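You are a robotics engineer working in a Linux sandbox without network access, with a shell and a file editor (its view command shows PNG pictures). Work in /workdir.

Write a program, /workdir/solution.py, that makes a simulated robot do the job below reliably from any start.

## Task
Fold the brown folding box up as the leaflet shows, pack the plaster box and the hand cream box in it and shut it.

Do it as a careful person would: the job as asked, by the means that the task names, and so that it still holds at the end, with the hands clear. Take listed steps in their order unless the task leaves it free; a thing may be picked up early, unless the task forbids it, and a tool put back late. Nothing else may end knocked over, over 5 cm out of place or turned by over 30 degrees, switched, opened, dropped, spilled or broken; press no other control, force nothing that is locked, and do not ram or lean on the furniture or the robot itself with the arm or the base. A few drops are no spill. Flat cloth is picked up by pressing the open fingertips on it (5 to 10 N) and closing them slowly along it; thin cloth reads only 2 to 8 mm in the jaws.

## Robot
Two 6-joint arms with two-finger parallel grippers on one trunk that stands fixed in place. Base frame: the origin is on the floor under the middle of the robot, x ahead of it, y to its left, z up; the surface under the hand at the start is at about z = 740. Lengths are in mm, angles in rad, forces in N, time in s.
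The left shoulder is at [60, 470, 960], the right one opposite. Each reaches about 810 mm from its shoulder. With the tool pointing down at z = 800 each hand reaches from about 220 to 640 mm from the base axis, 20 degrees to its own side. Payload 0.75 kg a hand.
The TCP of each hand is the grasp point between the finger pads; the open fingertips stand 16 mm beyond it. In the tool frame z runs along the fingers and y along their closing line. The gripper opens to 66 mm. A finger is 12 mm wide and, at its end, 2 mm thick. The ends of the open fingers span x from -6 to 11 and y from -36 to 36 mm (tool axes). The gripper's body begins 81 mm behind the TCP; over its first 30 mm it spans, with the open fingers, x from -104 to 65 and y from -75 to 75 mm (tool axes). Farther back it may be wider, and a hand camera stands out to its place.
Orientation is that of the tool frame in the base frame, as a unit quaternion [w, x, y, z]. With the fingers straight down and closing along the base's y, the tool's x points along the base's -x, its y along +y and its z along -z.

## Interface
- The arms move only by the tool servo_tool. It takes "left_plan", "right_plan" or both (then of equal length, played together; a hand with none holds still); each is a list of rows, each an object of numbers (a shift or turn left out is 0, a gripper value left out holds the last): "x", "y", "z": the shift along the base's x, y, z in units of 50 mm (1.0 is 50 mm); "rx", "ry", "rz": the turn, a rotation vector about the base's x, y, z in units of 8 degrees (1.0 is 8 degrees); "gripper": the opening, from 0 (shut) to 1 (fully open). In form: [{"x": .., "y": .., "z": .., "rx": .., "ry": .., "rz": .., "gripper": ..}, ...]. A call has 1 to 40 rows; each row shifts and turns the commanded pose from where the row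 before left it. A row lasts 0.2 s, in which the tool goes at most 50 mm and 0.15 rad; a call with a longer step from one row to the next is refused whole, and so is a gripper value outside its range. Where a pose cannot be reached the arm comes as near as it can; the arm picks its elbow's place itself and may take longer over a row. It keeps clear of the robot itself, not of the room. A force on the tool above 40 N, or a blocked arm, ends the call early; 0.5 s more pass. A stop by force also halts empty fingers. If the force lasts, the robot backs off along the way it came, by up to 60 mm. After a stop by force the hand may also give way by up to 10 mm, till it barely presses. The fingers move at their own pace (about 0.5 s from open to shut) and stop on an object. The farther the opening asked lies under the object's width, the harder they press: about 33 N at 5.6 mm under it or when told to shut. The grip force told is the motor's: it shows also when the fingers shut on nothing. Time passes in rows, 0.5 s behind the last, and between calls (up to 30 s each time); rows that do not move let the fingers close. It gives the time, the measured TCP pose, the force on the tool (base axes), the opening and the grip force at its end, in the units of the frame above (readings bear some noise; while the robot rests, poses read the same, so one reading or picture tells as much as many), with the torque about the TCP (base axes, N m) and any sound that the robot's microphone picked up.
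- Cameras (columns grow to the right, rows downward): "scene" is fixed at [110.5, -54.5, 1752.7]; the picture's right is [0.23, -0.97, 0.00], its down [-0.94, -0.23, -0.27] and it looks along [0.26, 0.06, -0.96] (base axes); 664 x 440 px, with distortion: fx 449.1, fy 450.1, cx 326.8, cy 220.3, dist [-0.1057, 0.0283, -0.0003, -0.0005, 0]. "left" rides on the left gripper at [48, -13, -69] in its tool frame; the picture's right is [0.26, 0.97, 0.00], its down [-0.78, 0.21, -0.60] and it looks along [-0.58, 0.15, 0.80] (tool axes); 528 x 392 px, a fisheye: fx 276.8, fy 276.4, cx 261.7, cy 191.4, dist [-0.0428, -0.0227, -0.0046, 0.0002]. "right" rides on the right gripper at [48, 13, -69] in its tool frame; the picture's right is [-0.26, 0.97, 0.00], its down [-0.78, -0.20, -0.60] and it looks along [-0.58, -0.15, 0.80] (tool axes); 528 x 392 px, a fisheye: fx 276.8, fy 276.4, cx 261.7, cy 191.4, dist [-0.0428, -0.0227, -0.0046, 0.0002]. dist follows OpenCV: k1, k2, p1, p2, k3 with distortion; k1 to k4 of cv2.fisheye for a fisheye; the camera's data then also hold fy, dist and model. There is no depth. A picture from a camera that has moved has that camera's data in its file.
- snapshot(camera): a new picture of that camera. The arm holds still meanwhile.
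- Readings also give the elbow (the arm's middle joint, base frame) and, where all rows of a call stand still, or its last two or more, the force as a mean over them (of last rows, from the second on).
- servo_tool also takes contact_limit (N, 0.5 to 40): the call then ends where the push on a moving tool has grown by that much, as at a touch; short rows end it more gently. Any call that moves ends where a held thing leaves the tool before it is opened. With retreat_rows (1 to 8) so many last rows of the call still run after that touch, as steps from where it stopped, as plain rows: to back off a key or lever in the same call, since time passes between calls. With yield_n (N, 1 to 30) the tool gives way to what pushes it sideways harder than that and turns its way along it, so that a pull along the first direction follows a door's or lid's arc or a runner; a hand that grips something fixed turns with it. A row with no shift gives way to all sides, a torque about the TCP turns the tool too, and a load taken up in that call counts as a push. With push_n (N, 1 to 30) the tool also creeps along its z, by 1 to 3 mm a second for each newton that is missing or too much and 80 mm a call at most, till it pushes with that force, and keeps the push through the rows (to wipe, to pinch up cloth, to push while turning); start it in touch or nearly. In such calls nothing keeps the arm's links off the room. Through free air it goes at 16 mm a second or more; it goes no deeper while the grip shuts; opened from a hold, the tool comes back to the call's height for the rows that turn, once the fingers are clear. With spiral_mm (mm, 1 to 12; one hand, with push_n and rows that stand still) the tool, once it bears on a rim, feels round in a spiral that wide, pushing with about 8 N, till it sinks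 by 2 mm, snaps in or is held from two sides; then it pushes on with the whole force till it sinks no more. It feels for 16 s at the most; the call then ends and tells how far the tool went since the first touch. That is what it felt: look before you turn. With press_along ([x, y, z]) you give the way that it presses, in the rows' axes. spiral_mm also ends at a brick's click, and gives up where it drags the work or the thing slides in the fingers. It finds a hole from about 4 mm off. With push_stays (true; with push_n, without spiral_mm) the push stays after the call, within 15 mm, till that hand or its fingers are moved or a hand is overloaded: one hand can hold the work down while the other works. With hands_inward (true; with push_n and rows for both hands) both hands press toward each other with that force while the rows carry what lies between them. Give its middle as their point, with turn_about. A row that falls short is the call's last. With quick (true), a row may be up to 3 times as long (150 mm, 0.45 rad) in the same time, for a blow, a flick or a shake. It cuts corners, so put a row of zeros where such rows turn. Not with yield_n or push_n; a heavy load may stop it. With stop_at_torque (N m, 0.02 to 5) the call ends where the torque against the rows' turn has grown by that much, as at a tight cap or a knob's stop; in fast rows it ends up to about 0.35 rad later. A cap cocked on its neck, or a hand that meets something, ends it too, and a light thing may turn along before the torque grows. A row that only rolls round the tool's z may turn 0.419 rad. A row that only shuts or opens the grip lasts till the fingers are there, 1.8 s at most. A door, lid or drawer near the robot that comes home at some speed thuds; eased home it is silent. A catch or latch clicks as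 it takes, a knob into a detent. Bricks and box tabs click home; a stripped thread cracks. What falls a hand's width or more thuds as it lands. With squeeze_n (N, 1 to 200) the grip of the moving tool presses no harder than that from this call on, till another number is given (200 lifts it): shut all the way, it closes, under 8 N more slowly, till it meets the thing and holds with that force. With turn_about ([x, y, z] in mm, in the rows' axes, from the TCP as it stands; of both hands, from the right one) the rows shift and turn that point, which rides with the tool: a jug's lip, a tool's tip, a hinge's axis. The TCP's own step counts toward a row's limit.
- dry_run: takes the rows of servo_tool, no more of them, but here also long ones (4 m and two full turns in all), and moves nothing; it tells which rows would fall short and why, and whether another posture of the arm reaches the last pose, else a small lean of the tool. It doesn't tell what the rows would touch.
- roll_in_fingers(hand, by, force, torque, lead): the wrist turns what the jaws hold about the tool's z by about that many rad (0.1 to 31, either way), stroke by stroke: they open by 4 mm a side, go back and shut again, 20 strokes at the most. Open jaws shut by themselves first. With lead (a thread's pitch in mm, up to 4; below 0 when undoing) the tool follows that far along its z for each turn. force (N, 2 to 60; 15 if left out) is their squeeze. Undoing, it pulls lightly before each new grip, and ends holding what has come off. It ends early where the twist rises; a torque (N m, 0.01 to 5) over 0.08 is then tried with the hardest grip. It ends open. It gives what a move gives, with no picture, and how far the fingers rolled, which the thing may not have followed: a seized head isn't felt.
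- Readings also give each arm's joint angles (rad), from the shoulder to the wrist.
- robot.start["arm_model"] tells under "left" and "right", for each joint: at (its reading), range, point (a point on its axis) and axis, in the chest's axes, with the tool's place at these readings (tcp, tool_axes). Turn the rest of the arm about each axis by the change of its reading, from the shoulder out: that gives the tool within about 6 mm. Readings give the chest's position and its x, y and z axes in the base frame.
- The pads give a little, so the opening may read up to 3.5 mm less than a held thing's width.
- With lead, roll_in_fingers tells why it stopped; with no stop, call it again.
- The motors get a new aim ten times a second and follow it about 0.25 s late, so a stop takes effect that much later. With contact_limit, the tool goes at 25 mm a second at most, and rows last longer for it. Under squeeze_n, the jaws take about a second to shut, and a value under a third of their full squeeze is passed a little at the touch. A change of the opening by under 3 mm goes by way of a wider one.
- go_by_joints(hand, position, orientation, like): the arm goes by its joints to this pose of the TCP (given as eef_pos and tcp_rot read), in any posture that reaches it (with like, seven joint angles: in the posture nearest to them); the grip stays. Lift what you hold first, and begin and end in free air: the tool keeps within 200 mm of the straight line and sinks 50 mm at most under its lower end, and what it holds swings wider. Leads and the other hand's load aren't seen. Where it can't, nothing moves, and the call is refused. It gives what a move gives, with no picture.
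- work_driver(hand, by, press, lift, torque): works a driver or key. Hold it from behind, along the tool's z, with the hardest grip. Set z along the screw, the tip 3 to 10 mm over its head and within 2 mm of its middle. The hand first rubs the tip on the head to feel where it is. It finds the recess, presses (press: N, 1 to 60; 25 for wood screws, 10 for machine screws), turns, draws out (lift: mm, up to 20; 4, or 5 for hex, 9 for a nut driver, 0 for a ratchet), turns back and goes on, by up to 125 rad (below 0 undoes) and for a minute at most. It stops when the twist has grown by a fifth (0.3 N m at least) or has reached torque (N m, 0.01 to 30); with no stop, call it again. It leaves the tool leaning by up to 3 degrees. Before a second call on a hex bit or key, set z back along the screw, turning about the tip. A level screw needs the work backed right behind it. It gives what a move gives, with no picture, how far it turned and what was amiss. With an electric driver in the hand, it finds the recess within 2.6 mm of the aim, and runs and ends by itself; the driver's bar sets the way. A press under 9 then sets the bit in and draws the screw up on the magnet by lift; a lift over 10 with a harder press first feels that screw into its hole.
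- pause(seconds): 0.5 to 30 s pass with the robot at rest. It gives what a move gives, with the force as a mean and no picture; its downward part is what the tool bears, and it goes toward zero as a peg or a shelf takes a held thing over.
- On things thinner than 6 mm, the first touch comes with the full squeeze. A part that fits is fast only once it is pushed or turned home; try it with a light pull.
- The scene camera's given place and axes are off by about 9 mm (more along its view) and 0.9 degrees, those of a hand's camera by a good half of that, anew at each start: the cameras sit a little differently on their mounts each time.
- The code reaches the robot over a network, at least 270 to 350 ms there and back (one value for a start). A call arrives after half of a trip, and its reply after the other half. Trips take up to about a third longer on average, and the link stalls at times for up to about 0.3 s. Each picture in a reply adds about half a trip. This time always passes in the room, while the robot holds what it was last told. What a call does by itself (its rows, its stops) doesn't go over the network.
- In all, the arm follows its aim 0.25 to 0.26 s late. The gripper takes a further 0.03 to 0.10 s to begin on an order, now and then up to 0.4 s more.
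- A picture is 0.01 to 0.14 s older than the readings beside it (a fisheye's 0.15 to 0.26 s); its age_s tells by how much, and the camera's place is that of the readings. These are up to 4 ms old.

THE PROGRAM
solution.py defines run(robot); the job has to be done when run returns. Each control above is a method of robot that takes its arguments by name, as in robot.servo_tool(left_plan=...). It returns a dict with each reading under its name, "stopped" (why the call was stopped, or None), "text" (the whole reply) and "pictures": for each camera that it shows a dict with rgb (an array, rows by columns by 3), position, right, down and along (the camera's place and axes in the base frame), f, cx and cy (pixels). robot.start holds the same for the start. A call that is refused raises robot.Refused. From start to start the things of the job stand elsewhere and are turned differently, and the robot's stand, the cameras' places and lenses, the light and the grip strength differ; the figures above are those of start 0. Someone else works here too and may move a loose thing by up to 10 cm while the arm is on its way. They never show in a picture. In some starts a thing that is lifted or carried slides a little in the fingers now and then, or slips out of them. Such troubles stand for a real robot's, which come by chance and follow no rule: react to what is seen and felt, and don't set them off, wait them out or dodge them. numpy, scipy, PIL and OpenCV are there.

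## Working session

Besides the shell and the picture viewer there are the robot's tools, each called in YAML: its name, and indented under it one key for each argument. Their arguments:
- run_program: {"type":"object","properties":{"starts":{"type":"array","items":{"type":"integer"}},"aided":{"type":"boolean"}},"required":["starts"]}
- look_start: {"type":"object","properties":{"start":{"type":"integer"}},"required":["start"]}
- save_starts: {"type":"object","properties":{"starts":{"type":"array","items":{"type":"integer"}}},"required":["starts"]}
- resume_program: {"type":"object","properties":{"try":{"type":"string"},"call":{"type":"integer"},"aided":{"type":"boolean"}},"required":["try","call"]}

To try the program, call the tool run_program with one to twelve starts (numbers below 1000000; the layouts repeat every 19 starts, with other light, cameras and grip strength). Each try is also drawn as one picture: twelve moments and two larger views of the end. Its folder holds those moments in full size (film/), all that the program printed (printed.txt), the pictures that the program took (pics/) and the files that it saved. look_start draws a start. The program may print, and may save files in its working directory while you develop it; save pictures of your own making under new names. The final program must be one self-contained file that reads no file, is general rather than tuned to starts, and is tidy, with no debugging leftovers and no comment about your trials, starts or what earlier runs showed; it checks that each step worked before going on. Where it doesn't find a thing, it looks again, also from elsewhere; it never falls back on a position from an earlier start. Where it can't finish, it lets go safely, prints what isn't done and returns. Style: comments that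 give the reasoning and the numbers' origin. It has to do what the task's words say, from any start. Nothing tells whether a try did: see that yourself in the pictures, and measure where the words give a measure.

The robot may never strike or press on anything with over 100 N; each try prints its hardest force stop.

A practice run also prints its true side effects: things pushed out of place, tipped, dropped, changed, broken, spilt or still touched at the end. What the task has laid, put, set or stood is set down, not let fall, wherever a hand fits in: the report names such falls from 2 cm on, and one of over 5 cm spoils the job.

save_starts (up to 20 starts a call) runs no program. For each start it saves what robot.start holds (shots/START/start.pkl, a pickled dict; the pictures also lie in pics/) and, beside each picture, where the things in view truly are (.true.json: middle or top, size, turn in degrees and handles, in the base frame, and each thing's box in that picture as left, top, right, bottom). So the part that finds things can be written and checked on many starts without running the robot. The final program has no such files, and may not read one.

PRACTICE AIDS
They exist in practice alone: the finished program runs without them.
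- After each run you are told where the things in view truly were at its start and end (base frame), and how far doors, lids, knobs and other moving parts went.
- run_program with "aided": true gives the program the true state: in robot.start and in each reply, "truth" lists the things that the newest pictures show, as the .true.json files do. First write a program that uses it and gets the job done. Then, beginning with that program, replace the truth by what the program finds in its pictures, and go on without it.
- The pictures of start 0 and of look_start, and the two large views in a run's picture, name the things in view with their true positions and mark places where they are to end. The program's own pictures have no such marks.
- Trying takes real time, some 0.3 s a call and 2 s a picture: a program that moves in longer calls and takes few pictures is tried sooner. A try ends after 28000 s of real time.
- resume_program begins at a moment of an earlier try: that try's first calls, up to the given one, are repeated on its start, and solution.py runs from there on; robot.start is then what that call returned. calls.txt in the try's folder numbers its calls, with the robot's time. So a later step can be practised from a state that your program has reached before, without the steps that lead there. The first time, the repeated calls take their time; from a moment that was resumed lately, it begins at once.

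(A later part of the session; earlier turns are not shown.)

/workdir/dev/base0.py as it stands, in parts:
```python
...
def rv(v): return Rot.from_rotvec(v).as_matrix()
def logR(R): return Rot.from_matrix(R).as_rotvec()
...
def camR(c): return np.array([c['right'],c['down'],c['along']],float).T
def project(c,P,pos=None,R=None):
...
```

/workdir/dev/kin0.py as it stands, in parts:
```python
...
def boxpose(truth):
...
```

```bash
cd /workdir; head -14 runs/004_start9/log.txt; grep -n -B1 -A1 -i "stop\|short" runs/004_start*/log.txt | cut -c1-330; cd dev; python3 -c "
from kin0 import *
L=pickle.load(open('../runs/004_start2/log.pkl','rb'))
pp=None
for i,l in enumerate(L):
    c=[t['centre'] for t in l['truth'] if t['name']=='brown folding box']
    if c!=pp: print(i,l['read']['clock'],c,l['read']['left_eef_pos'])
    pp=c
"
```

```text
left [465.3 195.7 853.8] [-1.5  3.4  3. ] [-0.7  0.9  0.6] [-0.5  0.2 -0.3] [-0.6 -0.4  0.7  0.7  0.8 -0.1] [-3.3  0.8  1.2] []
left [313.4 192.  865.3] [-0.5  2.8 -0.5] [ 1.1 -0.4  0.4] [ 0.2 -0.2  0.4] [ 0.3 -0.2  0.2 -2.1  0.3  2.2] [ 1.5 -1.7 -2.3] []
left [424.5 139.4 851.8] [-3.3  2.3  4. ] [-0.2  1.5 -0.6] [-0.2  0.3 -0.4] [-0.5 -0.4 -0.2 -0.1  2.3  0.3] [-3.   1.2  0.5] []
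left [403.8 162.4 909.6] [ -2.4   3.9 -11.7] [1.8 3.3 0.3] [-0.   0.7 -0.1] [-0.6  2.1 -1.2  1.2  2.7 -1. ] [-0.2 -1.8 -1.5] []
left [338.9  34.2 908.5] [15.1 34.4 -9.8] [-3.6  9.1 34.7] [-0.   0.1  0.2] [  -0.6   -0.2    1.1  -12.2    5.6 -315.5] [ 1.5 -3.6 -1.4] ['left hand out of reach, approached as far as the arm can: row 15 (row 15: joint 6 at its end (1 is at the shoulder); short by 3.0 mm and 0.07 rad)']
left [396.9 198.4 903.2] [ -43.5 -129.    -6.5] [-38.3  21.9 155. ] [-0.2  0.2 -0.3] [  19.     1.7    3.3  -17.2  -24.1 -168.4] [ 1.3 -3.5 -0.6] ['left hand out of reach, approached as far as the arm can: row 1 (row 1: joint 6 at its end (1 is at the shoulder); short by 11.0 mm and 0.122 rad)']
left [345.7 145.5 886.8] [ -44.6 -128.6    6.3] [-61.8   8.2 148.1] [ 0.1 -0.2  0. ] [  21.2    9.7  -10.1  -31.5   -2.7 -159.9] [-0.7  2.3  0.4] []
left [417.1 108.3 891.7] [ -88.1 -107.9  -13. ] [  59.8  -47.4 -103.6] [-0.   0.   0.5] [ 18.1   6.8  -6.1 -23.7   2.3 -92.2] [ 1.5 -3.1 -1.2] ['left hand out of reach, approached as far as the arm can: row 7 (row 7: joint 6 at its end (1 is at the shoulder); short by 3.0 mm and 0.052 rad)']
left [467.2 257.3 858.7] [-137.1 -248.2   16.5] [  31.2  -41.  -132.6] [-0.5 -0.   0. ] [ 38.1  -1.5   8.7 -42.9 -32.3 -67.6] [ 1.4 -3.2 -1.3] ['left hand out of reach, approached as far as the arm can: row 1 (row 1: joint 6 at its end (1 is at the shoulder); short by 18.0 mm and 0.07 rad)']
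left [446.  246.4 839.7] [-135.  -246.1   31.6] [  38.6  -29.3 -133.4] [-0.1 -0.1 -0.3] [ 42.7   2.5  -2.2 -45.8 -13.3 -67.2] [-1.1  3.5  0.1] []
left [441.4  61.7 859.7] [-134.1 -247.1   27.1] [  81.8  -54.8 -102.5] [-0.7 -0.  -0.1] [ 28.8  26.1 -37.9 -44.7   7.7 -93.1] [-0.9  5.3  1. ] []
left [307.7 156.9 903.4] [ -39.8 -316.9  -26.3] [-28.6 -27.1 -21. ] [-0.8 -0.3 -0.2] [  22.7   36.9  -37.6  -75.9  -28.8 -290.2] [ 1.7 -2.9 -2.2] ['left hand out of reach, approached as far as the arm can: row 6 (row 6: joint 6 at its end (1 is at the shoulder); short by 3.0 mm and 0.07 rad)']
left [303.4 212.7 832.7] [ -38.6 -319.8    1.6] [-26.9 -20.8 -29.7] [0.4 0.1 0. ] [ 20.3  36.9 -43.7 -44.3  24.   34.7] [-1.4 -1.5  2.5] []
left [359.2  55.4 843.2] [ -93.3 -167.8  -11.7] [-53.9 -40.5 -28.6] [-0.1  0.2 -0.6] [  16.7    5.5   23.2 -172.3  -33.2 -203.1] [-0.8  2.7  0.6] ['left hand out of reach, approached as far as the arm can: row 1 (row 1: joint 4 at its end (1 is at the shoulder); short by 19.0 mm and 0.07 rad)']
runs/004_start2/log.txt-4-left [416.5  84.9 909.6] [ -3.6   6.8 -15.9] [2.5 3.6 0.2] [0.1 0.  0.4] [-0.6  2.3 -1.3  1.2  3.2 -1. ] [ 0.3 -0.2 -1.8] []
runs/004_start2/log.txt:5:left [364.9 -41.6 908.5] [ 10.5  34.8 -15.6] [-3.4  9.3 35.6] [-0.   0.1 -0.3] [   0.1   -0.3    2.3  -10.6    5.  -316.4] [ 2.8 -4.5 -0.3] ['left hand out of reach, approached as far as the arm can: row 15 (row 15: joint 6 at its end (1 is at the shoulder); short by 3.0 mm and 0.07 rad)']
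runs/004_start2/log.txt:6:left [403.5 127.  903.2] [ -29.4 -133.6  -11.1] [-37.8  21.7 156.4] [-0.4 -0.4  0.2] [  15.5    6.1   -4.1  -15.4  -20.2 -173.8] [ 2.8 -4.8 -1.4] ['left hand out of reach, approached as far as the arm can: row 1 (row 1: joint 6 at its end (1 is at the shoulder); short by 10.0 mm and 0.122 rad)']
runs/004_start2/log.txt:7:left [403.9 131.2 896.8] [ -31.3 -137.5   -5.9] [ 21.8 -30.9 -57.9] [0.5 0.4 0.1] [ 19.9  13.8 -20.5 -30.3   3.  -27.2] [ 2.3 -4.5 -1. ] ['left hand out of reach, approached as far as the arm can: row 1 (row 1: joint 6 at its end (1 is at the shoulder); short by 2.0 mm and 0.122 rad)']
runs/004_start2/log.txt:8:left [356.9  71.  886.8] [ -15.3 -117.9   17.1] [  28.6    3.4 -119.1] [-0.1  0.1 -0.7] [   9.5   36.5  -70.7   -4.8   42.4 -118.9] [ 0.   2.  -0.5] ['left hand out of reach, approached as far as the arm can: row 14 (row 14: the arm is stretched; short by 5.0 mm and 0.14 rad)']
runs/004_start2/log.txt:9:left [440.8  39.3 891.7] [ -28.  -112.7  -12.3] [ 56.5 -35.5 -85. ] [0.2 0.  0.5] [ 11.8  17.1 -27.1 -12.9  14.4 -91.1] [ 3.4 -6.3 -1.6] ['left hand out of reach, approached as far as the arm can: row 15 (row 15: joint 6 at its end (1 is at the shoulder); short by 5.0 mm and 0.122 rad)']
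runs/004_start2/log.txt:10:left [462.8 185.6 858.7] [ -50.2 -249.6   18.8] [  28.1  -35.5 -111.8] [ 0.1 -0.  -0.1] [ 27.4  13.2 -19.8 -29.6 -16.8 -74.3] [ 2.9 -6.  -1. ] ['left hand out of reach, approached as far as the arm can: row 1 (row 1: joint 6 at its end (1 is at the shoulder); short by 17.0 mm and 0.07 rad)']
runs/004_start2/log.txt-11-left [443.6 173.  839.7] [ -48.  -250.3   43.9] [  35.   -25.4 -113.4] [0.5 0.4 0.3] [ 30.   21.8 -42.2 -34.1   6.1 -79.6] [-2.2  7.  -0.3] []
runs/004_start2/log.txt:12:left [466.5  -4.7 859.7] [ -67.6 -108.9   27.2] [ 58.7 -23.2 -86.4] [ 0.3 -0.1 -0.3] [ 15.3  21.3 -41.5 -17.1  20.6 -94.7] [-1.2  4.6  1.2] ['left hand out of reach, approached as far as the arm can: row 2 (row 2: joint 2 at its end (1 is at the shoulder); short by 15.0 mm and 0.035 rad)']
runs/004_start2/log.txt:13:left [313.2  74.9 903.4] [  54.7 -170.5  -33.5] [-18.5 -17.2  29.9] [-0.6  0.  -0.9] [  11.1   30.4  -37.1  -37.1   -0.5 -296.6] [ 1.2 -4.8 -1.8] ['left hand out of reach, approached as far as the arm can: row 5 (row 5: joint 6 at its end (1 is at the shoulder); short by 7.0 mm and 0.14 rad)']
runs/004_start2/log.txt:14:left [376.6 -23.1 843.2] [ -8.4 -72.9  27. ] [-33.9 -25.6  45.8] [-0.5 -0.2  0.1] [  12.    -9.    22.3  -40.4  -36.4 -275.3] [ 0.8 -4.2 -1.3] ['left hand out of reach, approached as far as the arm can: row 1 (row 1: joint 6 at its end (1 is at the shoulder); short by 26.0 mm and 0.087 rad)']
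runs/004_start2/log.txt:15:left [356.3 -26.5 853.6] [  9.6 -70.   14.9] [-40.   -8.9  81.1] [-0.9 -0.2  0.2] [  11.4   -1.3    9.9  -45.3  -27.5 -235.7] [ 2.3 -5.6 -1.5] ['left hand out of reach, approached as far as the arm can: row 1 (row 1: joint 6 at its end (1 is at the shoulder); short by 4.0 mm and 0.105 rad)']
runs/004_start2/log.txt:16:left [468.3 160.2 854.6] [-102.1 -250.9   13.1] [ 44.2 -66.4 -93.4] [-0.3 -0.4  0.4] [ 39.3  15.5 -23.9 -74.6  -4.6 -24.5] [ 1.7 -4.7 -1.5] ['left hand out of reach, approached as far as the arm can: row 1 (row 1: joint 6 at its end (1 is at the shoulder); short by 6.0 mm and 0.07 rad)']
runs/004_start2/log.txt:17:left [347.7  37.3 831.1] [  17.8 -127.2   35.7] [-31.6  -4.7  23.7] [-0.5 -0.1 -0.4] [   5.6   11.5  -21.3  -16.6   -3.9 -311.7] [ 1.6 -5.2 -1.6] ['left hand out of reach, approached as far as the arm can: row 1 (row 1: joint 6 at its end (1 is at the shoulder); short by 6.0 mm and 0.105 rad)']
runs/004_start2/log.txt:18:left [373.6  95.3 857.1] [  -9.2 -185.1    9.3] [-42.1 -11.2  74. ] [-0.4 -0.7  0.5] [  20.2   12.8  -13.4  -50.5  -23.6 -227.2] [ 2.1 -4.9 -1.7] ['left hand out of reach, approached as far as the arm can: row 1 (row 1: joint 6 at its end (1 is at the shoulder); short by 10.0 mm and 0.122 rad)']
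runs/004_start2/log.txt:19:left [428.6 143.  826.4] [ -43.7 -216.9   31.7] [-38.2  50.9  88.7] [-0.5 -0.3  0.3] [  30.1    9.   -11.8 -170.9  -33.1  -59.3] [ 2.6 -3.1 -3.3] ["left hand out of reach, approached as far as the arm can: row 4 (row 4: the arm can't take that pose from this posture; short by 8.0 mm and 0.105 rad)"]
runs/004_start2/log.txt:20:left [353.7 146.8 849.6] [   3.7 -219.4   19.3] [-92.9  89.  116.3] [-0.3  0.  -0.2] [  4.1  20.3 -32.9 -87.8 -16.9 -99.6] [-0.7 -5.3 -1.6] ['left hand out of reach, approached as far as the arm can: row 6 (row 6: joint 4 at its end (1 is at the shoulder); short by 5.0 mm and 0.14 rad)']
runs/004_start2/log.txt:21:left [421.5 247.6 840. ] [ -58.3 -305.9   26.3] [-30.1  37.6 106.1] [-0.5 -0.6  0.2] [  38.     6.3   -3.  -196.1  -62.9  -17.7] [ 1.1 -2.8 -3.4] ['left hand out of reach, approached as far as the arm can: row 2 (row 2: joint 4 at its end (1 is at the shoulder); short by 6.0 mm and 0.052 rad)']
runs/004_start2/log.txt:22:left [396.9  95.9 874.5] [ -33.4 -157.3   -2.3] [-19.9 -37.9 -45.6] [ 0.2  0.2 -0.3] [  11.9    4.5    9.   -78.4  -50.3 -317.3] [-0.3 -0.2 -1. ] ['left hand out of reach, approached as far as the arm can: row 2 (row 2: joint 6 at its end (1 is at the shoulder); short by 9.0 mm and 0.14 rad)']
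runs/004_start2/log.txt:23:left [479.2 119.4 859.2] [-113.6 -183.6   16.2] [-20.4  45.9 107.1] [0.3 0.  0.3] [  32.   -14.3   34.4 -129.3  -77.4  -98.1] [ 0.7 -1.4 -1.5] ["left hand out of reach, approached as far as the arm can: row 2 (row 2: the arm can't take that pose from this posture; short by 3.0 mm and 0.122 rad)"]
runs/004_start2/log.txt:24:left [425.7 159.2 872. ] [ -60.4 -223.6    3.7] [  41.9  -76.9 -144.5] [ 0.4 -0.1  0.3] [  21.3    8.7    1.2 -102.6  -51.5  -47. ] [ 1.5 -1.9 -1.3] ["left hand out of reach, approached as far as the arm can: row 1 (row 1: the arm can't take that pose from this posture; short by 6.0 mm and 0.122 rad)"]
runs/004_start2/log.txt:25:left [332.1 133.5 836.6] [  32.4 -198.    39.1] [-16.9 -14.9 -14.7] [ 0.1  0.1 -0.6] [   8.1   19.   -30.8  -84.7   -9.5 -282.2] [ 0.1 -1.5 -1.3] ["left hand out of reach, approached as far as the arm can: row 1 (row 1: the arm can't take that pose from this posture; short by 5.0 mm and 0.122 rad)"]
runs/004_start2/log.txt:26:left [441.7  99.8 814.9] [ -77.2 -164.    60.7] [-55.2  49.2 129.4] [-0.  -0.3  0.5] [  16.1   -8.7   20.8 -103.4  -59.9  -95.7] [ 0.3 -0.9 -1.5] ["left hand out of reach, approached as far as the arm can: row 1 (row 1: the arm can't take that pose from this posture; short by 6.0 mm and 0.122 rad)"]
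runs/004_start2/log.txt-27-right [ 372.8 -131.   819.7] [-1.5 -6.3 -1.2] [-0.3  0.4 -0.2] [-0.2 -0.4 -0.6] [-0.4 -0.5  1.1  0.2 -0.3 -0.3] [-1.4 -2.   1.7] []
--
runs/004_start2/log.txt-29-right [446.7  -9.6 819.7] [-1.5 -4.6 -4.6] [-1.1 -0.2 -0.4] [-0.3  0.   0.4] [ 0.2 -0.1  1.  -1.1  0.   0.9] [-2.6 -3.6 -0.6] []
runs/004_start2/log.txt:30:right [391.7 -30.7 820.7] [ 29.4   4.9 -23.7] [-25.3  -1.1  73.7] [0.3 0.6 0.5] [ -6.    4.7  -5.8  14.6  -3.5 266.3] [ 3.6  2.9 -1.3] ['right hand out of reach, approached as far as the arm can: row 8 (row 8: joint 6 at its end (1 is at the shoulder); short by 3.0 mm and 0.087 rad)']
runs/004_start2/log.txt:31:right [378.2   5.8 903. ] [  41.5  -30.9 -106.2] [-56.8  -6.1 148.3] [-0.   0.2  0.2] [-10.1   2.7  15.1  11.9 -27.  190.4] [ 1.9  2.  -0.6] ['right hand out of reach, approached as far as the arm can: row 1 (row 1: joint 6 at its end (1 is at the shoulder); short by 7.0 mm and 0.122 rad)']
runs/004_start2/log.txt-32-right [ 328.2 -184.   907.9] [ 43.9 -26.  -90.3] [-60.4 -29.5 143.3] [ 0.1 -0.2 -0.1] [-17.8  12.7   3.6  41.5 -24.5 149.5] [ 2.5  2.1 -1.6] []
runs/004_start2/log.txt-33-right [ 421.1 -180.6  828.1] [ 50.3 -21.  -66.3] [-66.  -79.2 118.1] [0.2 0.1 0.2] [ -15.1   16.9   -8.3  -60.9   23.9 -109.6] [-1.5 -0.2 14.9] []
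runs/004_start2/log.txt:34:right [378.9 -64.1 869.1] [ 56.3 -57.8 -95.8] [  51.5   71.1 -156.6] [-0.2  0.1 -0.1] [ -6.8   8.3  15.1  91.7 -36.4  80.4] [ 1.  -2.   4.3] ['right hand out of reach, approached as far as the arm can: row 12 (row 12: joint 6 at its end (1 is at the shoulder); short by 9.0 mm and 0.122 rad)']
runs/004_start2/log.txt:35:right [458.2 -81.3 867.5] [-24.4 -38.2 -93.7] [ 10.6 -24.3 -20.4] [ 0.3 -0.  -0. ] [  4.6  -7.7  44.1  75.4 -65.3 293.2] [ 1.5 -1.6  2.8] ['right hand out of reach, approached as far as the arm can: row 1 (row 1: joint 6 at its end (1 is at the shoulder); short by 3.0 mm and 0.105 rad)']
runs/004_start2/log.txt:36:right [456.4 -30.2 870. ] [-23.1 -88.  -95.9] [ -7.4 -37.9  73.2] [-0.   0.4  0.1] [ -5.2 -13.4  56.6  94.3 -68.1 181.7] [ 0.3 -1.1  3.3] ['right hand out of reach, approached as far as the arm can: row 1 (row 1: joint 6 at its end (1 is at the shoulder); short by 4.0 mm and 0.105 rad)']
runs/004_start2/log.txt:37:right [ 388.4 -110.1  819.5] [ 14.3 -52.4 -49. ] [-27.7 -25.6  91.6] [-0.1  0.5 -0. ] [  5.   -2.9  25.9 120.1 -86.  141.6] [16.1  5.7 23.6] ['right hand out of reach, approached as far as the arm can: row 8 (row 8: joint 6 at its end (1 is at the shoulder); short by 15.0 mm and 0.14 rad)']
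runs/004_start2/log.txt-38-right [ 392.7 -107.8  893.9] [-11.7 -69.1 -95.8] [-22.6 -38.   87. ] [0.6 0.2 0.5] [  7.1  -0.1  20.4 138.5 -86.9 121.4] [ 0.6  0.5 -1.5] []
runs/004_start2/log.txt:39:right [399.4  -8.  865.6] [ -10.4 -136.5  -63.9] [-27.7 -15.2 103.7] [ 0.   0.2 -0.2] [  -2.6  -13.    39.5  157.1 -105.7   87.1] [-1.8 -3.1  0.4] ['right hand out of reach, approached as far as the arm can: row 2 (row 2: joint 6 at its end (1 is at the shoulder); short by 17.0 mm and 0.087 rad)']
runs/004_start2/log.txt:40:right [383.9  -8.5 841.9] [   5.3 -135.7  -40.2] [-51.9  -4.4  92. ] [0.2 0.2 0.3] [-10.   -4.4  12.4 190.4 -73.1  60.1] [-1.7 -2.6  0.4] ['right hand out of reach, approached as far as the arm can: row 1 (row 1: joint 6 at its end (1 is at the shoulder); short by 8.0 mm and 0.105 rad)']
runs/004_start2/log.txt-41-right [413.3  -7.8 815.2] [   3.2 -134.1  -39.9] [-27.8  -2.2 102.7] [-0.  0. -0.] [ -9.8  -2.4  11.  181.1 -96.3  65. ] [-3.8 -2.7  1.8] []
runs/004_start2/log.txt:42:right [397.5 -32.4 879.1] [  19.4 -109.2 -103.7] [-25.3  -5.9 106.9] [-0.1 -0.  -0.1] [  -8.3    7.8    5.9  175.7 -102.9   66. ] [-2.7 -3.3 -0.2] ['right hand out of reach, approached as far as the arm can: row 1 (row 1: joint 4 at its end (1 is at the shoulder); short by 24.0 mm and 0.07 rad)']
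runs/004_start2/log.txt-43-right [385.5 -94.1 908.1] [  18.2 -107.8 -118. ] [-18.5  -3.9 108.1] [ 0.1  0.1 -0. ] [  -7.4   10.6    6.4  169.1 -108.3   70.2] [ 3.4  2.4 -2. ] []
runs/004_start2/log.txt:44:right [392.9 -87.7 909.5] [  18.5 -107.  -111.5] [-50.3 -42.2  63.7] [0.3 0.1 0.6] [ -7.2   9.   24.4  50.9 -49.5 215. ] [ 1.5  2.8 -2.6] ['right hand out of reach, approached as far as the arm can: row 16 (row 16: joint 6 at its end (1 is at the shoulder); short by 2.0 mm and 0.07 rad)']
runs/004_start2/log.txt:45:STOP stopped in row 13 (right hand): the force on the tool passed its limit at 40 N (the readings are from after the stop); the commanded pose is now the measured one
runs/004_start2/log.txt-46-right [417.6 -59.3 821.5] [  12.9 -125.   -54.6] [-52.3 -12.4 132.7] [0.3 0.2 0.6] [ -3.8  -0.2  14.6 149.4 -75.1  60.9] [0.6 2.9 5.9] []
runs/004_start2/log.txt:47:right [421.  -84.  841.5] [ -1.2 -29.5 -31.1] [-11.9  -0.1  11.6] [-0.   0.4  0.4] [ -1.    2.8  -0.3 175.5 -60.3 168.7] [ 0.2 -0.2 -1.1] ['right hand out of reach, approached as far as the arm can: row 8 (row 8: joint 6 at its end (1 is at the shoulder); short by 15.0 mm and 0.14 rad)']
runs/004_start2/log.txt-48-right [390.2  12.1 907.7] [  2.9 -25.1 -12.9] [-5.6 -6.4 11.9] [-0.2 -0.2 -0.5] [  -0.    -4.    10.7  173.6 -115.4  170.8] [-2.8 -5.4 -0.1] []
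runs/004_start2/log.txt:49:right [ 420.2 -117.8  865.7] [ -8.4  14.9 -15.6] [-10.  -11.9  26.1] [-0.3 -0.1  0.2] [   6.9    1.7   -0.   164.8 -112.8  167.1] [ 3.7  3.7 -0.2] ['right hand out of reach, approached as far as the arm can: row 6 (row 6: joint 4 at its end (1 is at the shoulder); short by 20.0 mm and 0.14 rad)']
runs/004_start2/log.txt:50:right [393.  -16.6 815.4] [  9.6 -50.7  30.4] [ -9.1 -17.4  69.1] [-0.2  0.1  0. ] [   2.6   -8.5    8.8  159.9 -136.9  120.3] [-3.3 -4.7  0.4] ['right hand out of reach, approached as far as the arm can: row 4 (row 4: joint 4 at its end (1 is at the shoulder); short by 6.0 mm and 0.087 rad)']
runs/004_start2/log.txt:51:right [ 448.6 -115.   862.8] [  3.4 -37.3  13.8] [-15.5 -29.7  55.7] [0.3 0.3 0.3] [ -1.8  -9.7  18.1 171.5 -65.2 122.1] [ 2.9  3.  -0.8] ['right hand out of reach, approached as far as the arm can: row 11 (row 11: joint 4 at its end (1 is at the shoulder); short by 11.0 mm and 0.122 rad)']
runs/004_start2/log.txt:52:right [365.8 -77.7 853.5] [ 15.3 -44.4  28.7] [-27.  -10.7  76.7] [0.1 0.2 0.2] [   1.    -0.3   -6.7  162.7 -104.5  111.1] [-3.8 -3.6  0.9] ['right hand out of reach, approached as far as the arm can: row 14 (row 14: joint 6 at its end (1 is at the shoulder); short by 8.0 mm and 0.14 rad)']
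runs/004_start2/log.txt-53-right [390.  -26.7 831.2] [ 15.4 -43.4  20.2] [-24.6 -49.6  58.8] [ 0.3 -0.5 -0.2] [  2.6  -8.1  10.1 137.6 -47.4 142.1] [ 1.8  2.2 -0.3] []
--
runs/004_start9/log.txt-4-left [403.8 162.4 909.6] [ -2.4   3.9 -11.7] [1.8 3.3 0.3] [-0.   0.7 -0.1] [-0.6  2.1 -1.2  1.2  2.7 -1. ] [-0.2 -1.8 -1.5] []
runs/004_start9/log.txt:5:left [338.9  34.2 908.5] [15.1 34.4 -9.8] [-3.6  9.1 34.7] [-0.   0.1  0.2] [  -0.6   -0.2    1.1  -12.2    5.6 -315.5] [ 1.5 -3.6 -1.4] ['left hand out of reach, approached as far as the arm can: row 15 (row 15: joint 6 at its end (1 is at the shoulder); short by 3.0 mm and 0.07 rad)']
runs/004_start9/log.txt:6:left [396.9 198.4 903.2] [ -43.5 -129.    -6.5] [-38.3  21.9 155. ] [-0.2  0.2 -0.3] [  19.     1.7    3.3  -17.2  -24.1 -168.4] [ 1.3 -3.5 -0.6] ['left hand out of reach, approached as far as the arm can: row 1 (row 1: joint 6 at its end (1 is at the shoulder); short by 11.0 mm and 0.122 rad)']
runs/004_start9/log.txt-7-left [345.7 145.5 886.8] [ -44.6 -128.6    6.3] [-61.8   8.2 148.1] [ 0.1 -0.2  0. ] [  21.2    9.7  -10.1  -31.5   -2.7 -159.9] [-0.7  2.3  0.4] []
runs/004_start9/log.txt:8:left [417.1 108.3 891.7] [ -88.1 -107.9  -13. ] [  59.8  -47.4 -103.6] [-0.   0.   0.5] [ 18.1   6.8  -6.1 -23.7   2.3 -92.2] [ 1.5 -3.1 -1.2] ['left hand out of reach, approached as far as the arm can: row 7 (row 7: joint 6 at its end (1 is at the shoulder); short by 3.0 mm and 0.052 rad)']
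runs/004_start9/log.txt:9:left [467.2 257.3 858.7] [-137.1 -248.2   16.5] [  31.2  -41.  -132.6] [-0.5 -0.   0. ] [ 38.1  -1.5   8.7 -42.9 -32.3 -67.6] [ 1.4 -3.2 -1.3] ['left hand out of reach, approached as far as the arm can: row 1 (row 1: joint 6 at its end (1 is at the shoulder); short by 18.0 mm and 0.07 rad)']
runs/004_start9/log.txt-10-left [446.  246.4 839.7] [-135.  -246.1   31.6] [  38.6  -29.3 -133.4] [-0.1 -0.1 -0.3] [ 42.7   2.5  -2.2 -45.8 -13.3 -67.2] [-1.1  3.5  0.1] []
runs/004_start9/log.txt-11-left [441.4  61.7 859.7] [-134.1 -247.1   27.1] [  81.8  -54.8 -102.5] [-0.7 -0.  -0.1] [ 28.8  26.1 -37.9 -44.7   7.7 -93.1] [-0.9  5.3  1. ] []
runs/004_start9/log.txt:12:left [307.7 156.9 903.4] [ -39.8 -316.9  -26.3] [-28.6 -27.1 -21. ] [-0.8 -0.3 -0.2] [  22.7   36.9  -37.6  -75.9  -28.8 -290.2] [ 1.7 -2.9 -2.2] ['left hand out of reach, approached as far as the arm can: row 6 (row 6: joint 6 at its end (1 is at the shoulder); short by 3.0 mm and 0.07 rad)']
runs/004_start9/log.txt-13-left [303.4 212.7 832.7] [ -38.6 -319.8    1.6] [-26.9 -20.8 -29.7] [0.4 0.1 0. ] [ 20.3  36.9 -43.7 -44.3  24.   34.7] [-1.4 -1.5  2.5] []
runs/004_start9/log.txt:14:left [359.2  55.4 843.2] [ -93.3 -167.8  -11.7] [-53.9 -40.5 -28.6] [-0.1  0.2 -0.6] [  16.7    5.5   23.2 -172.3  -33.2 -203.1] [-0.8  2.7  0.6] ['left hand out of reach, approached as far as the arm can: row 1 (row 1: joint 4 at its end (1 is at the shoulder); short by 19.0 mm and 0.07 rad)']
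runs/004_start9/log.txt:15:left [334.   53.5 853.6] [ -67.9 -166.4  -22.1] [-58.6 -19.1   6.4] [ 0.1 -0.5  0.7] [  15.8   11.8   13.5 -177.1  -25.  -162.7] [-1.4  2.8  1.2] ['left hand out of reach, approached as far as the arm can: row 1 (row 1: joint 4 at its end (1 is at the shoulder); short by 5.0 mm and 0.14 rad)']
runs/004_start9/log.txt:16:left [337.5 114.3 831.1] [ -68.3 -214.1   -0.8] [-32.7 -36.4 -31. ] [ 0.1  0.4 -0.5] [  16.9   23.4  -11.8 -111.8   12.  -263.5] [ 0.5 -1.7  2.1] ["left hand out of reach, approached as far as the arm can: row 3 (row 3: the arm would meet the robot's body; short by 9.0 mm and 0.14 rad)"]
runs/004_start9/log.txt-17-left [381.7  21.7 887.8] [ -71.8 -212.   -10.5] [-15.7 -54.9  -9. ] [-0.3 -0.2  0.1] [  27.5   20.8  -19.3  -68.4  -23.3 -311.6] [-0.7  5.1  0.5] []
runs/004_start9/log.txt:18:left [368.5 171.8 857.1] [ -67.7 -292.9  -10.7] [-53.8  -7.1  24.9] [ 0.   0.5 -0.7] [  25.5   20.3  -11.9 -178.4  -42.2 -130.4] [ 0.3 -3.6 -2.1] ['left hand out of reach, approached as far as the arm can: row 6 (row 6: joint 4 at its end (1 is at the shoulder); short by 14.0 mm and 0.14 rad)']
runs/004_start9/log.txt:19:left [442.6  92.6 869.2] [-141.8 -213.3  -22.9] [  25.5  -91.3 -141.6] [0.  0.1 0.3] [  25.9    2.8   20.5 -181.4  -56.1   34.8] [ 0.4 -2.8 -1.4] ['left hand out of reach, approached as far as the arm can: row 1 (row 1: joint 4 at its end (1 is at the shoulder); short by 5.0 mm and 0.14 rad)']
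runs/004_start9/log.txt:20:left [411.7  55.3 824.8] [-119.6 -193.2   40. ] [-20.5 -21.8  98.7] [ 0.2  0.5 -0.4] [  39.1   25.   -47.6  -68.7   16.3 -206.5] [-1.7  9.5  2.3] ['left hand out of reach, approached as far as the arm can: row 10 (row 10: joint 2 at its end (1 is at the shoulder); short by 3.0 mm and 0.122 rad)']
runs/004_start9/log.txt-21-left [418.4 214.  826.4] [-123.8 -191.6   16.3] [-61.9  40.5  70.4] [-0.1 -0.3  0.4] [  47.2   12.7   14.2 -208.5   23.   -16.4] [ 0.8 -1.7 -2.1] []
runs/004_start9/log.txt:22:left [452.2   4.5 884.9] [-139.2  -98.    13.6] [  3.6 -47.5  48.4] [ 0.3 -0.   0.3] [  34.8   18.9  -25.3  -66.3   20.  -278.8] [-1.4  9.3  2.5] ['left hand out of reach, approached as far as the arm can: row 10 (row 10: joint 2 at its end (1 is at the shoulder); short by 11.0 mm and 0.105 rad)']
runs/004_start9/log.txt:23:left [347.5 224.1 849.6] [ -43.6 -297.8   50.2] [ 86.7  -8.5 -58.5] [0.5 0.  0.5] [  31.5   61.7 -120.7   58.6   80.6 -166.9] [-1.8  8.9  2.4] ['left hand out of reach, approached as far as the arm can: row 2 (row 2: joint 2 at its end (1 is at the shoulder); short by 5.0 mm and 0.07 rad)']
runs/004_start9/log.txt:24:left [429.1 324.9 840. ] [-116.9 -386.7   65.2] [  50.1  -24.4 -135.4] [-0.6 -0.  -0.1] [ 66.2  42.3 -84.4 -65.9  37.2 -65.3] [-1.6  6.2  2.6] ['left hand out of reach, approached as far as the arm can: row 2 (row 2: joint 2 at its end (1 is at the shoulder); short by 12.0 mm and 0.14 rad)']
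runs/004_start9/log.txt:25:left [444.5  -4.6 841.9] [-132.2  -57.2   63.6] [-18.9 -25.1 119.5] [ 0.4  0.5 -0.4] [  32.    13.8  -30.3  -60.9   32.9 -208.6] [-0.8  7.   2.3] ['left hand out of reach, approached as far as the arm can: row 1 (row 1: joint 2 at its end (1 is at the shoulder); short by 26.0 mm and 0.14 rad)']
runs/004_start9/log.txt:26:left [397.9 170.7 874.5] [-119.5 -100.6   13.8] [ 22.  -40.5  94. ] [-0.3 -0.1 -0. ] [  26.8   39.9  -61.2  -20.2   74.8 -245.6] [ 2.  -6.3 -0.9] ['left hand out of reach, approached as far as the arm can: row 7 (row 7: joint 5 at its end (1 is at the shoulder); short by 8.0 mm and 0.07 rad)']
runs/004_start9/log.txt-27-right [413.3  47.5 836.6] [-0.1 -2.9 -0.9] [-0.8  1.6  0.1] [ 0.7 -0.6  0.2] [-0.5  0.4 -1.1  0.3  2.4 -0. ] [-2.9 -4.   0. ] []
runs/004_start9/log.txt:28:right [390.4  23.5 872.7] [  6.2   8.2 -37.6] [  7.4  35.3 -53.5] [ 0.3 -0.2  0.1] [   1.6    8.   -11.3  -17.7   11.5 -278.7] [ 2.3  3.4 -1.6] ['right hand out of reach, approached as far as the arm can: row 11 (row 11: joint 6 at its end (1 is at the shoulder); short by 3.0 mm and 0.14 rad)']
runs/004_start9/log.txt:29:right [392.2  38.7 824.9] [ 5.5  6.8 -9.4] [ 22.6   2.6 -64.7] [-0.4  0.  -0.8] [   0.4    5.6   -8.9   -0.8    5.8 -291.9] [-2.6 -5.4  0.9] ['right hand out of reach, approached as far as the arm can: row 6 (row 6: joint 6 at its end (1 is at the shoulder); short by 6.0 mm and 0.105 rad)']
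runs/004_start9/log.txt-30-right [390.2  44.8 837.9] [ 4.4 11.7 -5.1] [ 16.   -0.7 -65.9] [0.1 0.1 0.3] [   0.6   11.2  -21.1   -1.1   11.5 -293.8] [-0.5  0.4  1. ] []
runs/004_start9/log.txt:31:right [341.  -57.5 819.7] [ 45.1  93.8 -20.3] [  51.4    5.7 -138.4] [0.1 0.3 0.6] [  -2.    32.4  -62.6   21.8   39.8 -237.6] [ 2.8  5.5 -1.6] ['right hand out of reach, approached as far as the arm can: row 2 (row 2: joint 6 at its end (1 is at the shoulder); short by 8.0 mm and 0.122 rad)']
runs/004_start9/log.txt:32:right [428.5  24.9 813.6] [-30.2  30.1  13.4] [  8.7   8.2 -94.6] [ 0.5 -0.1 -0.1] [   8.    18.6  -40.1  -13.3   32.8 -255.5] [-0.4  0.  -0.2] ['right hand out of reach, approached as far as the arm can: row 2 (row 2: joint 2 at its end (1 is at the shoulder); short by 13.0 mm and 0.105 rad)']
runs/004_start9/log.txt-33-right [371.5  48.1 820.7] [-28.9  23.8 -10.3] [ 39.8  19.9 -84. ] [-0.  -0.4 -0.6] [-0.8 -1.   2.5 14.8 -7.4 85.5] [ 2.9  5.6 -1. ] []
runs/004_start9/log.txt:34:right [ 391.3 -112.   828.1] [-34.8  57.5   1.1] [ 45.8  33.6 -54.4] [ 0.5 -0.   0.4] [  7.8   3.1  -1.1 -45.1   5.4 128.8] [ 2.1  2.1 -1.5] ['right hand out of reach, approached as far as the arm can: row 10 (row 10: joint 6 at its end (1 is at the shoulder); short by 15.0 mm and 0.122 rad)']
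runs/004_start9/log.txt-35-right [358.4   9.3 869.1] [-32.7  58.8  13.2] [ 12.   18.6 -77.8] [-0.5  0.1  0.5] [ 10.4   7.8 -17.2 -18.2  12.5 101.6] [-1.7 -4.2 -0.3] []
runs/004_start9/log.txt:36:right [435.8  -2.1 867.5] [-103.7   69.2   14. ] [-11.9 -36.7  69.5] [-0.3  0.2  0.5] [ 20.4  -6.7   9.7 -27.9 -10.8 314.1] [-2.4 -4.5 -0.9] ['right hand out of reach, approached as far as the arm can: row 2 (row 2: joint 6 at its end (1 is at the shoulder); short by 1.0 mm and 0.07 rad)']
runs/004_start9/log.txt:37:right [357.3 -31.8 819.5] [-24.5  99.4  62.4] [  21.     5.4 -116.9] [ 0.6 -0.1  0.1] [ 10.4   1.7 -13.7 -10.9  -2.  132.7] [-2.7 -5.9 -0.2] ['right hand out of reach, approached as far as the arm can: row 1 (row 1: joint 6 at its end (1 is at the shoulder); short by 5.0 mm and 0.14 rad)']
runs/004_start9/log.txt:38:right [367.9 -31.8 893.9] [-34.   98.9 -11.1] [ -2.5  13.1 -90.5] [-0.3 -0.   0.1] [ 17.9  13.4 -23.5 -32.7   6.  124.8] [-1.5 -4.6  0.4] ['right hand out of reach, approached as far as the arm can: row 1 (row 1: joint 6 at its end (1 is at the shoulder); short by 12.0 mm and 0.105 rad)']
runs/004_start9/log.txt:39:right [366.6  59.6 841.9] [-31.9   8.5  42.7] [ 24.   30.  -68.5] [-0.5  0.2  0. ] [ -0.4   0.9 -14.6  20.4  20.7  60.9] [-2.4 -5.   0. ] ['right hand out of reach, approached as far as the arm can: row 1 (row 1: joint 6 at its end (1 is at the shoulder); short by 20.0 mm and 0.122 rad)']
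runs/004_start9/log.txt-40-right [395.   64.2 815.2] [-30.7   8.6  42.4] [  8.6  29.3 -72.2] [ 0.5 -0.2  0. ] [ -1.    4.4 -18.4  13.4  22.8  70.5] [-2.9 -5.7 -0.3] []
runs/004_start9/log.txt:41:right [376.   39.1 879.1] [-22.7  16.   -0.8] [  3.2  29.1 -70.9] [-0.1 -0.1 -0.3] [ -1.    9.6 -18.9  11.8  19.3  70.3] [3.2 5.7 0.4] ['right hand out of reach, approached as far as the arm can: row 3 (row 3: joint 6 at its end (1 is at the shoulder); short by 24.0 mm and 0.035 rad)']
runs/004_start9/log.txt-42-right [356.6 -20.9 908.1] [-21.9  16.6   4.9] [ -5.9  26.4 -72.4] [ 0.7 -0.2  0.1] [ -0.4   9.1 -17.3   8.5  20.7  73.4] [ 1.7  3.3 -0.7] []
--
runs/004_start9/log.txt-49-right [381.7  47.5 831.2] [-23.9  13.6  21.6] [ -5.6  34.5 -68.9] [ 0.4 -0.3  0.4] [  5.3   4.  -16.8 -19.7  22.5  97.6] [-3.2 -4.6  1.8] []
runs/004_start9/log.txt:50:right [323.5  45.1 847.6] [-7.4  9.8 -4.1] [ 27.7  24.2 -44.4] [ 0.6 -0.   0.5] [-4.8  0.6 -6.3 25.5  0.6 32.7] [-0.2 -0.9 -1.9] ['right hand out of reach, approached as far as the arm can: row 9 (row 9: joint 6 at its end (1 is at the shoulder); short by 5.0 mm and 0.105 rad)']
runs/004_start9/log.txt-51-right [ 488.6 -108.6  874.2] [-8.5 15.5 14.7] [ -2.9  13.  -57.6] [-0.3 -0.2 -0.6] [  8.3  -5.    4.  -22.3  -9.5  79. ] [-3.1 -1.1 -1.1] []
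runs/004_start9/log.txt:52:right [404.4 -10.4 813.5] [11.8 -4.5 28.9] [-20.8  11.3 -32.3] [-0.  -0.  -0.5] [  0.8  20.6 -47.4  -7.9  39.6  46. ] [-2.2 -1.5 -0.1] ['right hand out of reach, approached as far as the arm can: row 12 (row 12: joint 2 at its end (1 is at the shoulder); short by 6.0 mm and 0.07 rad)']
0 3.7 [[440.0, -8.0, 741.0]] [300.8, 450.0, 1007.1]
33 92.0 [[454.0, 3.0, 742.0]] [224.9, 281.8, 1075.1]
34 95.9 [[436.0, 55.0, 741.0]] [224.8, 281.9, 1075.4]
35 97.3 [[435.0, 57.0, 741.0]] [224.8, 281.9, 1075.5]
36 98.8 [[434.0, 58.0, 741.0]] [224.8, 282.0, 1075.6]
37 101.8 [[433.0, 58.0, 742.0]] [225.0, 282.2, 1075.9]
```

```bash
cd /workdir/dev && cat > vis0.py <<'EOF'
from kin0 import *
# name: parent, hinge point, hinge axis, outline (flat coords), indices of outline edges that are free cuts
def _panels():
    P={}
    P['floor']=(None,None,None,[(-86.5,-76.5),(86.5,-76.5),(86.5,76.5),(-86.5,76.5)],[])
    P['front']=('floor',(0,-76.5),(-1,0),[(87.5,-76.5),(87.5,-129.5),(-87.5,-129.5),(-87.5,-76.5)],[0,2])
    P['top']=('front',(0,-129.5),(-1,0),[(85,-129.5),(85,-136.5),(-85,-136.5),(-85,-129.5)],[])
    P['inner']=('top',(0,-136.5),(-1,0),[(84.5,-136.5),(81.5,-186.5),(65,-186.5),(63,-189.5),(32,-189.5),(30,-186.5),(-30,-186.5),(-32,-189.5),(-63,-189.5),(-65,-186.5),(-81.5,-186.5),(-84.5,-136.5)],[0,1,3,5,7,9,10])
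    P['back']=('floor',(0,76.5),(1,0),[(85,76.5),(85,129.5),(-85,129.5),(-85,76.5)],[0,2])
    P['lid']=('back',(0,129.5),(1,0),[(82.3,129.5),(82.3,273),(-82.3,273),(-82.3,129.5)],[])
    P['flap']=('lid',(0,273),(1,0),[(77,273),(65,318),(-65,318),(-77,273)],[0,1,2])
    for n,s in (('L',-1),('R',1)):
        m=lambda pts:[(s*x,y) for x,y in pts]
        P['side'+n]=('floor',(s*86.5,0),(0,-s),m([(86.5,-73.2),(139.5,-73.2),(139.5,73.2),(86.5,73.2)]),[1])
        for e,t in (('fear',-1),('bear',1)):
            P[e+n]=('side'+n,(s*113.5,t*73.2),(t,0),m([(90,t*73.2),(90,t*132.5),(126.5,t*132.5),(138,t*113),(138,t*73.2)]),[0,1,2,3])
        P['wing'+n]=('lid',(s*82.3,200),(0,-s),m([(82.3,136),(94,141),(106,152),(118,169),(127,188),(127,249),(82.3,265)]),[0,1,2,3,4,5])
    return P
PANELS=_panels(); HINGES=[k for k in PANELS if k!='floor']
TRUE={'front':'front wall','top':'wall top','inner':'inner wall','back':'back wall','lid':'lid','flap':'lid flap','sideL':'left side','sideR':'right side','fearL':'left front ear','fearR':'right front ear','bearL':'left back ear','bearR':'right back ear','wingL':'left lid wing','wingR':'right lid wing'}
def frames(ang):
    F={'floor':(np.eye(3),np.zeros(3))}
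    for k in HINGES:
        par,pt,ax=PANELS[k][:3]; R=rv(np.r_[ax,0]*np.radians(ang.get(k,0))); pt=np.r_[pt,0.]
        Rp,tp=F[par]; F[k]=(Rp@R,tp+Rp@(pt-R@pt))
    return F
def flat_samples(step=6):
    pts=[];nrm=[];kind=[];tag=[]
    def add(a,b,n,k,t):
        a=np.array(a,float);b=np.array(b,float);L=np.linalg.norm(b-a);m=max(1,int((L-3)/step))
        for i in range(m): pts.append(a+(b-a)*(1.5+(i+.5)/m*(L-3))/L); nrm.append(n); kind.append(k); tag.append(t)
    for k,(par,pt,ax,poly,free) in PANELS.items():
        poly=np.array(poly,float); sg=np.sign(cv2.contourArea(poly.astype(np.float32),True))
        for i in free:
            if k in('front','back') or (k[1:4]=='ear' and i==0): continue
            a,b=poly[i],poly[(i+1)%len(poly)]; d=(b-a)/np.linalg.norm(b-a); add(a,b,sg*np.array([d[1],-d[0]]),0,(k,i))
        if par and k not in('top','inner'): add(poly[-1],poly[0],np.array([ax[1],ax[0]],float),1,(k,-1))
    return np.c_[pts,np.zeros(len(pts))],np.c_[nrm,np.zeros(len(pts))],np.array(kind),tag
FS=flat_samples()
def feats(c):
    if 'F' not in c:
        im=cv2.GaussianBlur(c['rgb'].astype(np.float32),(0,0),0.7)
        c['F']=np.dstack([im[...,0]-im[...,2],im.mean(2)])
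    return c['F']
def measure(c,pos,R,c0,R0,rng_px,creases=True):
    P,N,K,_=FS; P=P@R0.T+c0; N=N@R0.T
    facing=(((pos-P)*N).sum(1)>0)&(K==0)
    P=P+np.where(facing,-1.5,1.5)[:,None]*[0,0,1]
    u=project(c,P,pos,R); t=project(c,P+np.cross(N,[0,0,1]),pos,R)-u; n=np.c_[t[:,1],-t[:,0]]; n/=np.linalg.norm(n,axis=1)[:,None]+1e-9
    sc=((project(c,P+N,pos,R)-u)*n).sum(1); n*=np.sign(sc)[:,None]; sc=abs(sc)
    h,w=c['rgb'].shape[:2]
    ok=(u[:,0]>4)&(u[:,0]<w-5)&(u[:,1]>4)&(u[:,1]<h-5)&(((P-pos)@R[:,2])>0.4*np.linalg.norm(P-pos,axis=1))
    M=16; s=np.arange(-rng_px*2-M,rng_px*2+M+1)*0.5
    g=(u[:,None]+s[None,:,None]*n[:,None]).astype(np.float32)
    pr=cv2.remap(feats(c),g[...,0],g[...,1],cv2.INTER_LINEAR); ch,lu=pr[...,0],pr[...,1]
    sh=lambda a,k:a[:,M+k:a.shape[1]-M+k]
    nc=ch/(lu+10)
    clear=np.minimum.reduce([sh(lu,k) for k in(-10,-6,6,10)])>55
    e=(sh(ch,-2)-sh(ch,2))/(sh(lu,-6)+10)*((sh(nc,-6)>0.25)&(sh(nc,-6)-sh(nc,6)>0.2)&clear)
    score=e.copy()
    wd=np.clip(np.round(sc*4*2),4,14).astype(int)
    ls=cv2.GaussianBlur(lu,(9,1),2)
    for k in np.unique(wd):
        m=(K==1)&(wd==k)
        score[m]=((np.minimum(sh(ls,-k),sh(ls,k))*0.3+0.35*(sh(ls,-k)+sh(ls,k))-sh(ls,0))/(sh(ls,0)+10)*((sh(nc,-k)>0.25)&(sh(nc,k)>0.25)&clear))[m]*2*creases
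    ss=s[M:-M]; i=np.argmax(score*(1-0.3*(ss/rng_px)**2),1); a=np.arange(len(i)); ok&=(i>0)&(i<len(ss)-1)&(score[a,i]>0.08); i=np.clip(i,1,len(ss)-2)
    l,m,r=score[a,i-1],score[a,i],score[a,i+1]; ok&=(l>0)&(r>0)
    d=ss[i]+np.clip(0.25*(l-r)/np.minimum(l-2*m+r,-1e-6),-.5,.5)
    return P[ok],(u+n*d[:,None])[ok],n[ok],np.flatnonzero(ok),sc[ok]
def fitcam(c,c0,R0,pos=None,R=None):
    p0=np.array(c['position'] if pos is None else pos,float); Rc=camR(c) if R is None else R; x=np.zeros(6); sig=np.r_[[8]*3,[0.05]*3]
    for rng_px in (36,24,16,10,6,4,3,3):
        P,u,n,idx,sc=measure(c,p0+x[:3],rv(x[3:])@Rc,c0,R0,rng_px,rng_px<=10)
        if len(P)<25: return None
        f=lambda x:((project(c,P,p0+x[:3],rv(x[3:])@Rc)-u)*n).sum(1)
        for it in range(4):
            r=f(x); J=np.stack([(f(x+np.eye(6)[k]*sig[k]*1e-3)-r)*1e3 for k in range(6)],1)
            s=rng_px/5; w=1/(1+(r/s)**2)/(s*s*3)
            A=J.T@(J*w[:,None])+np.eye(6); x=x-sig*np.linalg.solve(A,J.T@(w*r)+x/sig)
    r=f(x)
    return dict(pos=p0+x[:3],R=rv(x[3:])@Rc,P=P,u=u,n=n,idx=idx,r=r,sc=sc,sd=np.sqrt(np.diag(np.linalg.inv(A)))*sig)
EOF
cat > t2.py <<'EOF'
from vis0 import *
import sys
out={};acc={}
for run in ('004_start9','004_start2'):
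    L=pickle.load(open(f'../runs/{run}/log.pkl','rb')); c0,R0=boxpose(L[0]['truth']); ims=[]
    if run[-1]=='2': L=L[:32]
    for i,l in enumerate(L):
        c=l['pic']; f=fitcam(c,c0,R0)
        if f is None or (abs(f['r'])<1).sum()<90 or np.median(abs(f['r']))>0.45: continue
        print(run[-1],i,l['cam'][0],len(f['r']),'%.2f'%np.median(abs(f['r'])),f['pos']-c['position'],np.degrees(logR(f['R']@camR(c).T)))
        for j,r,s in zip(f['idx'],f['r'],f['sc']):
            if s>0.9: k,e=FS[3][j]; acc.setdefault((k.rstrip('LR'),e),[]).append(-r/s)
        c.pop('F'); out.setdefault((run,l['cam']),[]).append((l,f))
print({k:round(float(np.median(v)),1) for k,v in sorted(acc.items())})
pickle.dump(out,open('../tmp/fits.pkl','wb'))
EOF
python3 t2.py
```

```text
9 0 s 243 0.17 [-4.2  4.4 -3. ] [-0.5 -0.2  0.3]
9 1 l 192 0.25 [ 5.6 -8.3 -3.2] [ 2.6 -0.1 -2.8]
9 2 l 201 0.26 [ 3.1  3.1 -4. ] [ 2.8 -1.7 -2.8]
9 3 l 148 0.19 [ -0.2 -12.3   1.4] [ 2.1 -0.4 -3.5]
9 4 l 243 0.22 [ -2.7 -14.    0.8] [ 2.7 -1.3 -2.1]
9 5 l 240 0.29 [-9.  -1.8 -6.3] [ 2.8 -2.2 -2. ]
9 6 l 240 0.32 [-9.1 -1.9 -6.4] [ 2.9 -2.2 -2.1]
9 7 l 207 0.20 [-10.3  -5.2  -4.2] [ 1.9 -2.8 -1.8]
9 8 l 275 0.22 [-5.7  0.4 -7.1] [ 2.  -2.8 -2. ]
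9 9 l 277 0.28 [-5.6  0.  -7.3] [ 2.1 -2.8 -2. ]
9 10 l 258 0.22 [-8.  -1.2 -4.3] [ 1.8 -3.  -1.8]
9 11 l 138 0.20 [-8.8  1.2 -5.5] [ 0.9 -3.6 -0.7]
9 17 l 119 0.17 [-7.1  2.1 -5.8] [ 1.  -3.7 -0.7]
9 20 l 241 0.18 [-8.5  4.8 -2.8] [ 1.3 -3.4  0.2]
9 21 l 150 0.16 [-6.5 -5.1 -5.5] [-0.2 -1.2 -3.8]
9 22 l 265 0.18 [-11.2   4.   -8. ] [ 2.1 -3.1  0.4]
9 23 l 226 0.20 [-13.3   2.4  -3.4] [ 1.2 -3.3  0.5]
9 24 l 212 0.25 [-13.6   3.3  -3.1] [ 1.4 -3.1  0.7]
9 25 l 214 0.25 [-13.5   3.4  -3.1] [ 1.4 -3.1  0.7]
9 26 l 138 0.31 [-9.5 -7.4  0. ] [ 1.6 -2.7 -0.4]
9 27 r 230 0.16 [ 4.4 -4.1  2.1] [ 2.2  3.4 -2.8]
9 28 r 231 0.35 [ 5.3 -3.5  3.9] [ 1.6  2.7 -3.6]
9 29 r 154 0.33 [ 1.9 -2.4  1.7] [ 1.9  2.1 -3.2]
9 30 r 177 0.34 [ 1.5 -1.   1.4] [ 1.5  2.2 -2.4]
9 31 r 135 0.36 [ 1.7 -1.4  0.9] [ 1.5  2.1 -3. ]
9 32 r 177 0.37 [1.8 0.3 4.8] [ 1.7  2.  -2.2]
9 33 r 215 0.21 [-0.3 -3.9  1.7] [ 3.1  3.  -2.8]
9 34 r 149 0.18 [-0.6 -2.9 -0.4] [ 3.   1.6 -3.8]
9 35 r 179 0.24 [ 2.3 -2.7  4.6] [ 1.9  2.3 -3.4]
9 36 r 173 0.24 [ 2.2 -3.4  4.2] [ 1.9  2.4 -3.2]
9 37 r 171 0.22 [ 2.  -3.1  3.9] [ 1.9  2.3 -3.2]
9 38 r 172 0.24 [ 1.8 -3.   3.8] [ 1.8  2.3 -3.2]
9 39 r 175 0.24 [ 1.8 -3.   4.2] [ 1.9  2.3 -3.2]
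9 40 r 163 0.33 [ 2.1 -1.   4.6] [ 1.2  2.4 -2.6]
9 41 r 140 0.30 [ 2.9 -0.7  4.8] [ 1.   2.5 -2.6]
9 43 r 190 0.15 [-0.5 -4.5 -0.6] [ 3.6  2.  -2.4]
9 44 r 152 0.43 [ 2.3 -1.1  4.6] [ 1.5  2.1 -3.2]
9 45 r 149 0.36 [-1.1 -1.1  3.6] [ 2.7  1.2 -3.4]
9 46 r 165 0.28 [-2.8 -1.7  2.5] [ 3.1  1.2 -3. ]
9 47 r 136 0.15 [-0.5 -2.1  1.3] [ 3.5  1.7 -2.9]
9 49 r 217 0.32 [ 0.3 -1.1  6.1] [ 2.3  1.6 -3.5]
9 50 r 142 0.24 [ 2.2 -3.3  3.3] [ 2.   2.2 -3.6]
9 51 r 151 0.17 [ 0.7 -3.5  1.5] [ 3.6  2.1 -2.9]
9 52 r 151 0.44 [ 0.1 -1.3  6.1] [ 2.3  1.1 -2.5]
2 27 r 108 0.22 [ 6.2 -0.7 -3.3] [-1.7 -1.7  2.4]
2 28 r 128 0.40 [ 0.9 -0.6 -5.8] [-2.2 -1.1  2.2]
2 29 r 131 0.26 [ 1.3 -0.3 -5. ] [-2.3 -0.9  1.9]
2 30 r 128 0.28 [ 0.4  1.3 -4.4] [-2.2 -0.8  1.9]
2 31 r 134 0.32 [-0.2  1.4 -4.4] [-2.2 -0.8  1.9]
{('back', -1): -0.1, ('bear', -1): -0.0, ('bear', 1): 0.8, ('bear', 2): 0.6, ('bear', 3): -0.4, ('fear', -1): -0.7, ('fear', 1): 0.1, ('fear', 2): 0.2, ('fear', 3): -0.4, ('front', -1): 0.2, ('inner', 0): -0.5, ('inner', 1): 0.2, ('inner', 3): 0.1, ('inner', 5): 0.2, ('inner', 7): 0.1, ('inner', 9): 0.2, ('inner', 10): -0.8, ('lid', -1): 0.5, ('side', -1): -0.1, ('side', 1): -0.0, ('wing', -1): 0.4, ('wing', 0): 0.0, ('wing', 1): 1.0, ('wing', 2): 0.9, ('wing', 3): 0.6, ('wing', 4): -0.0}
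```

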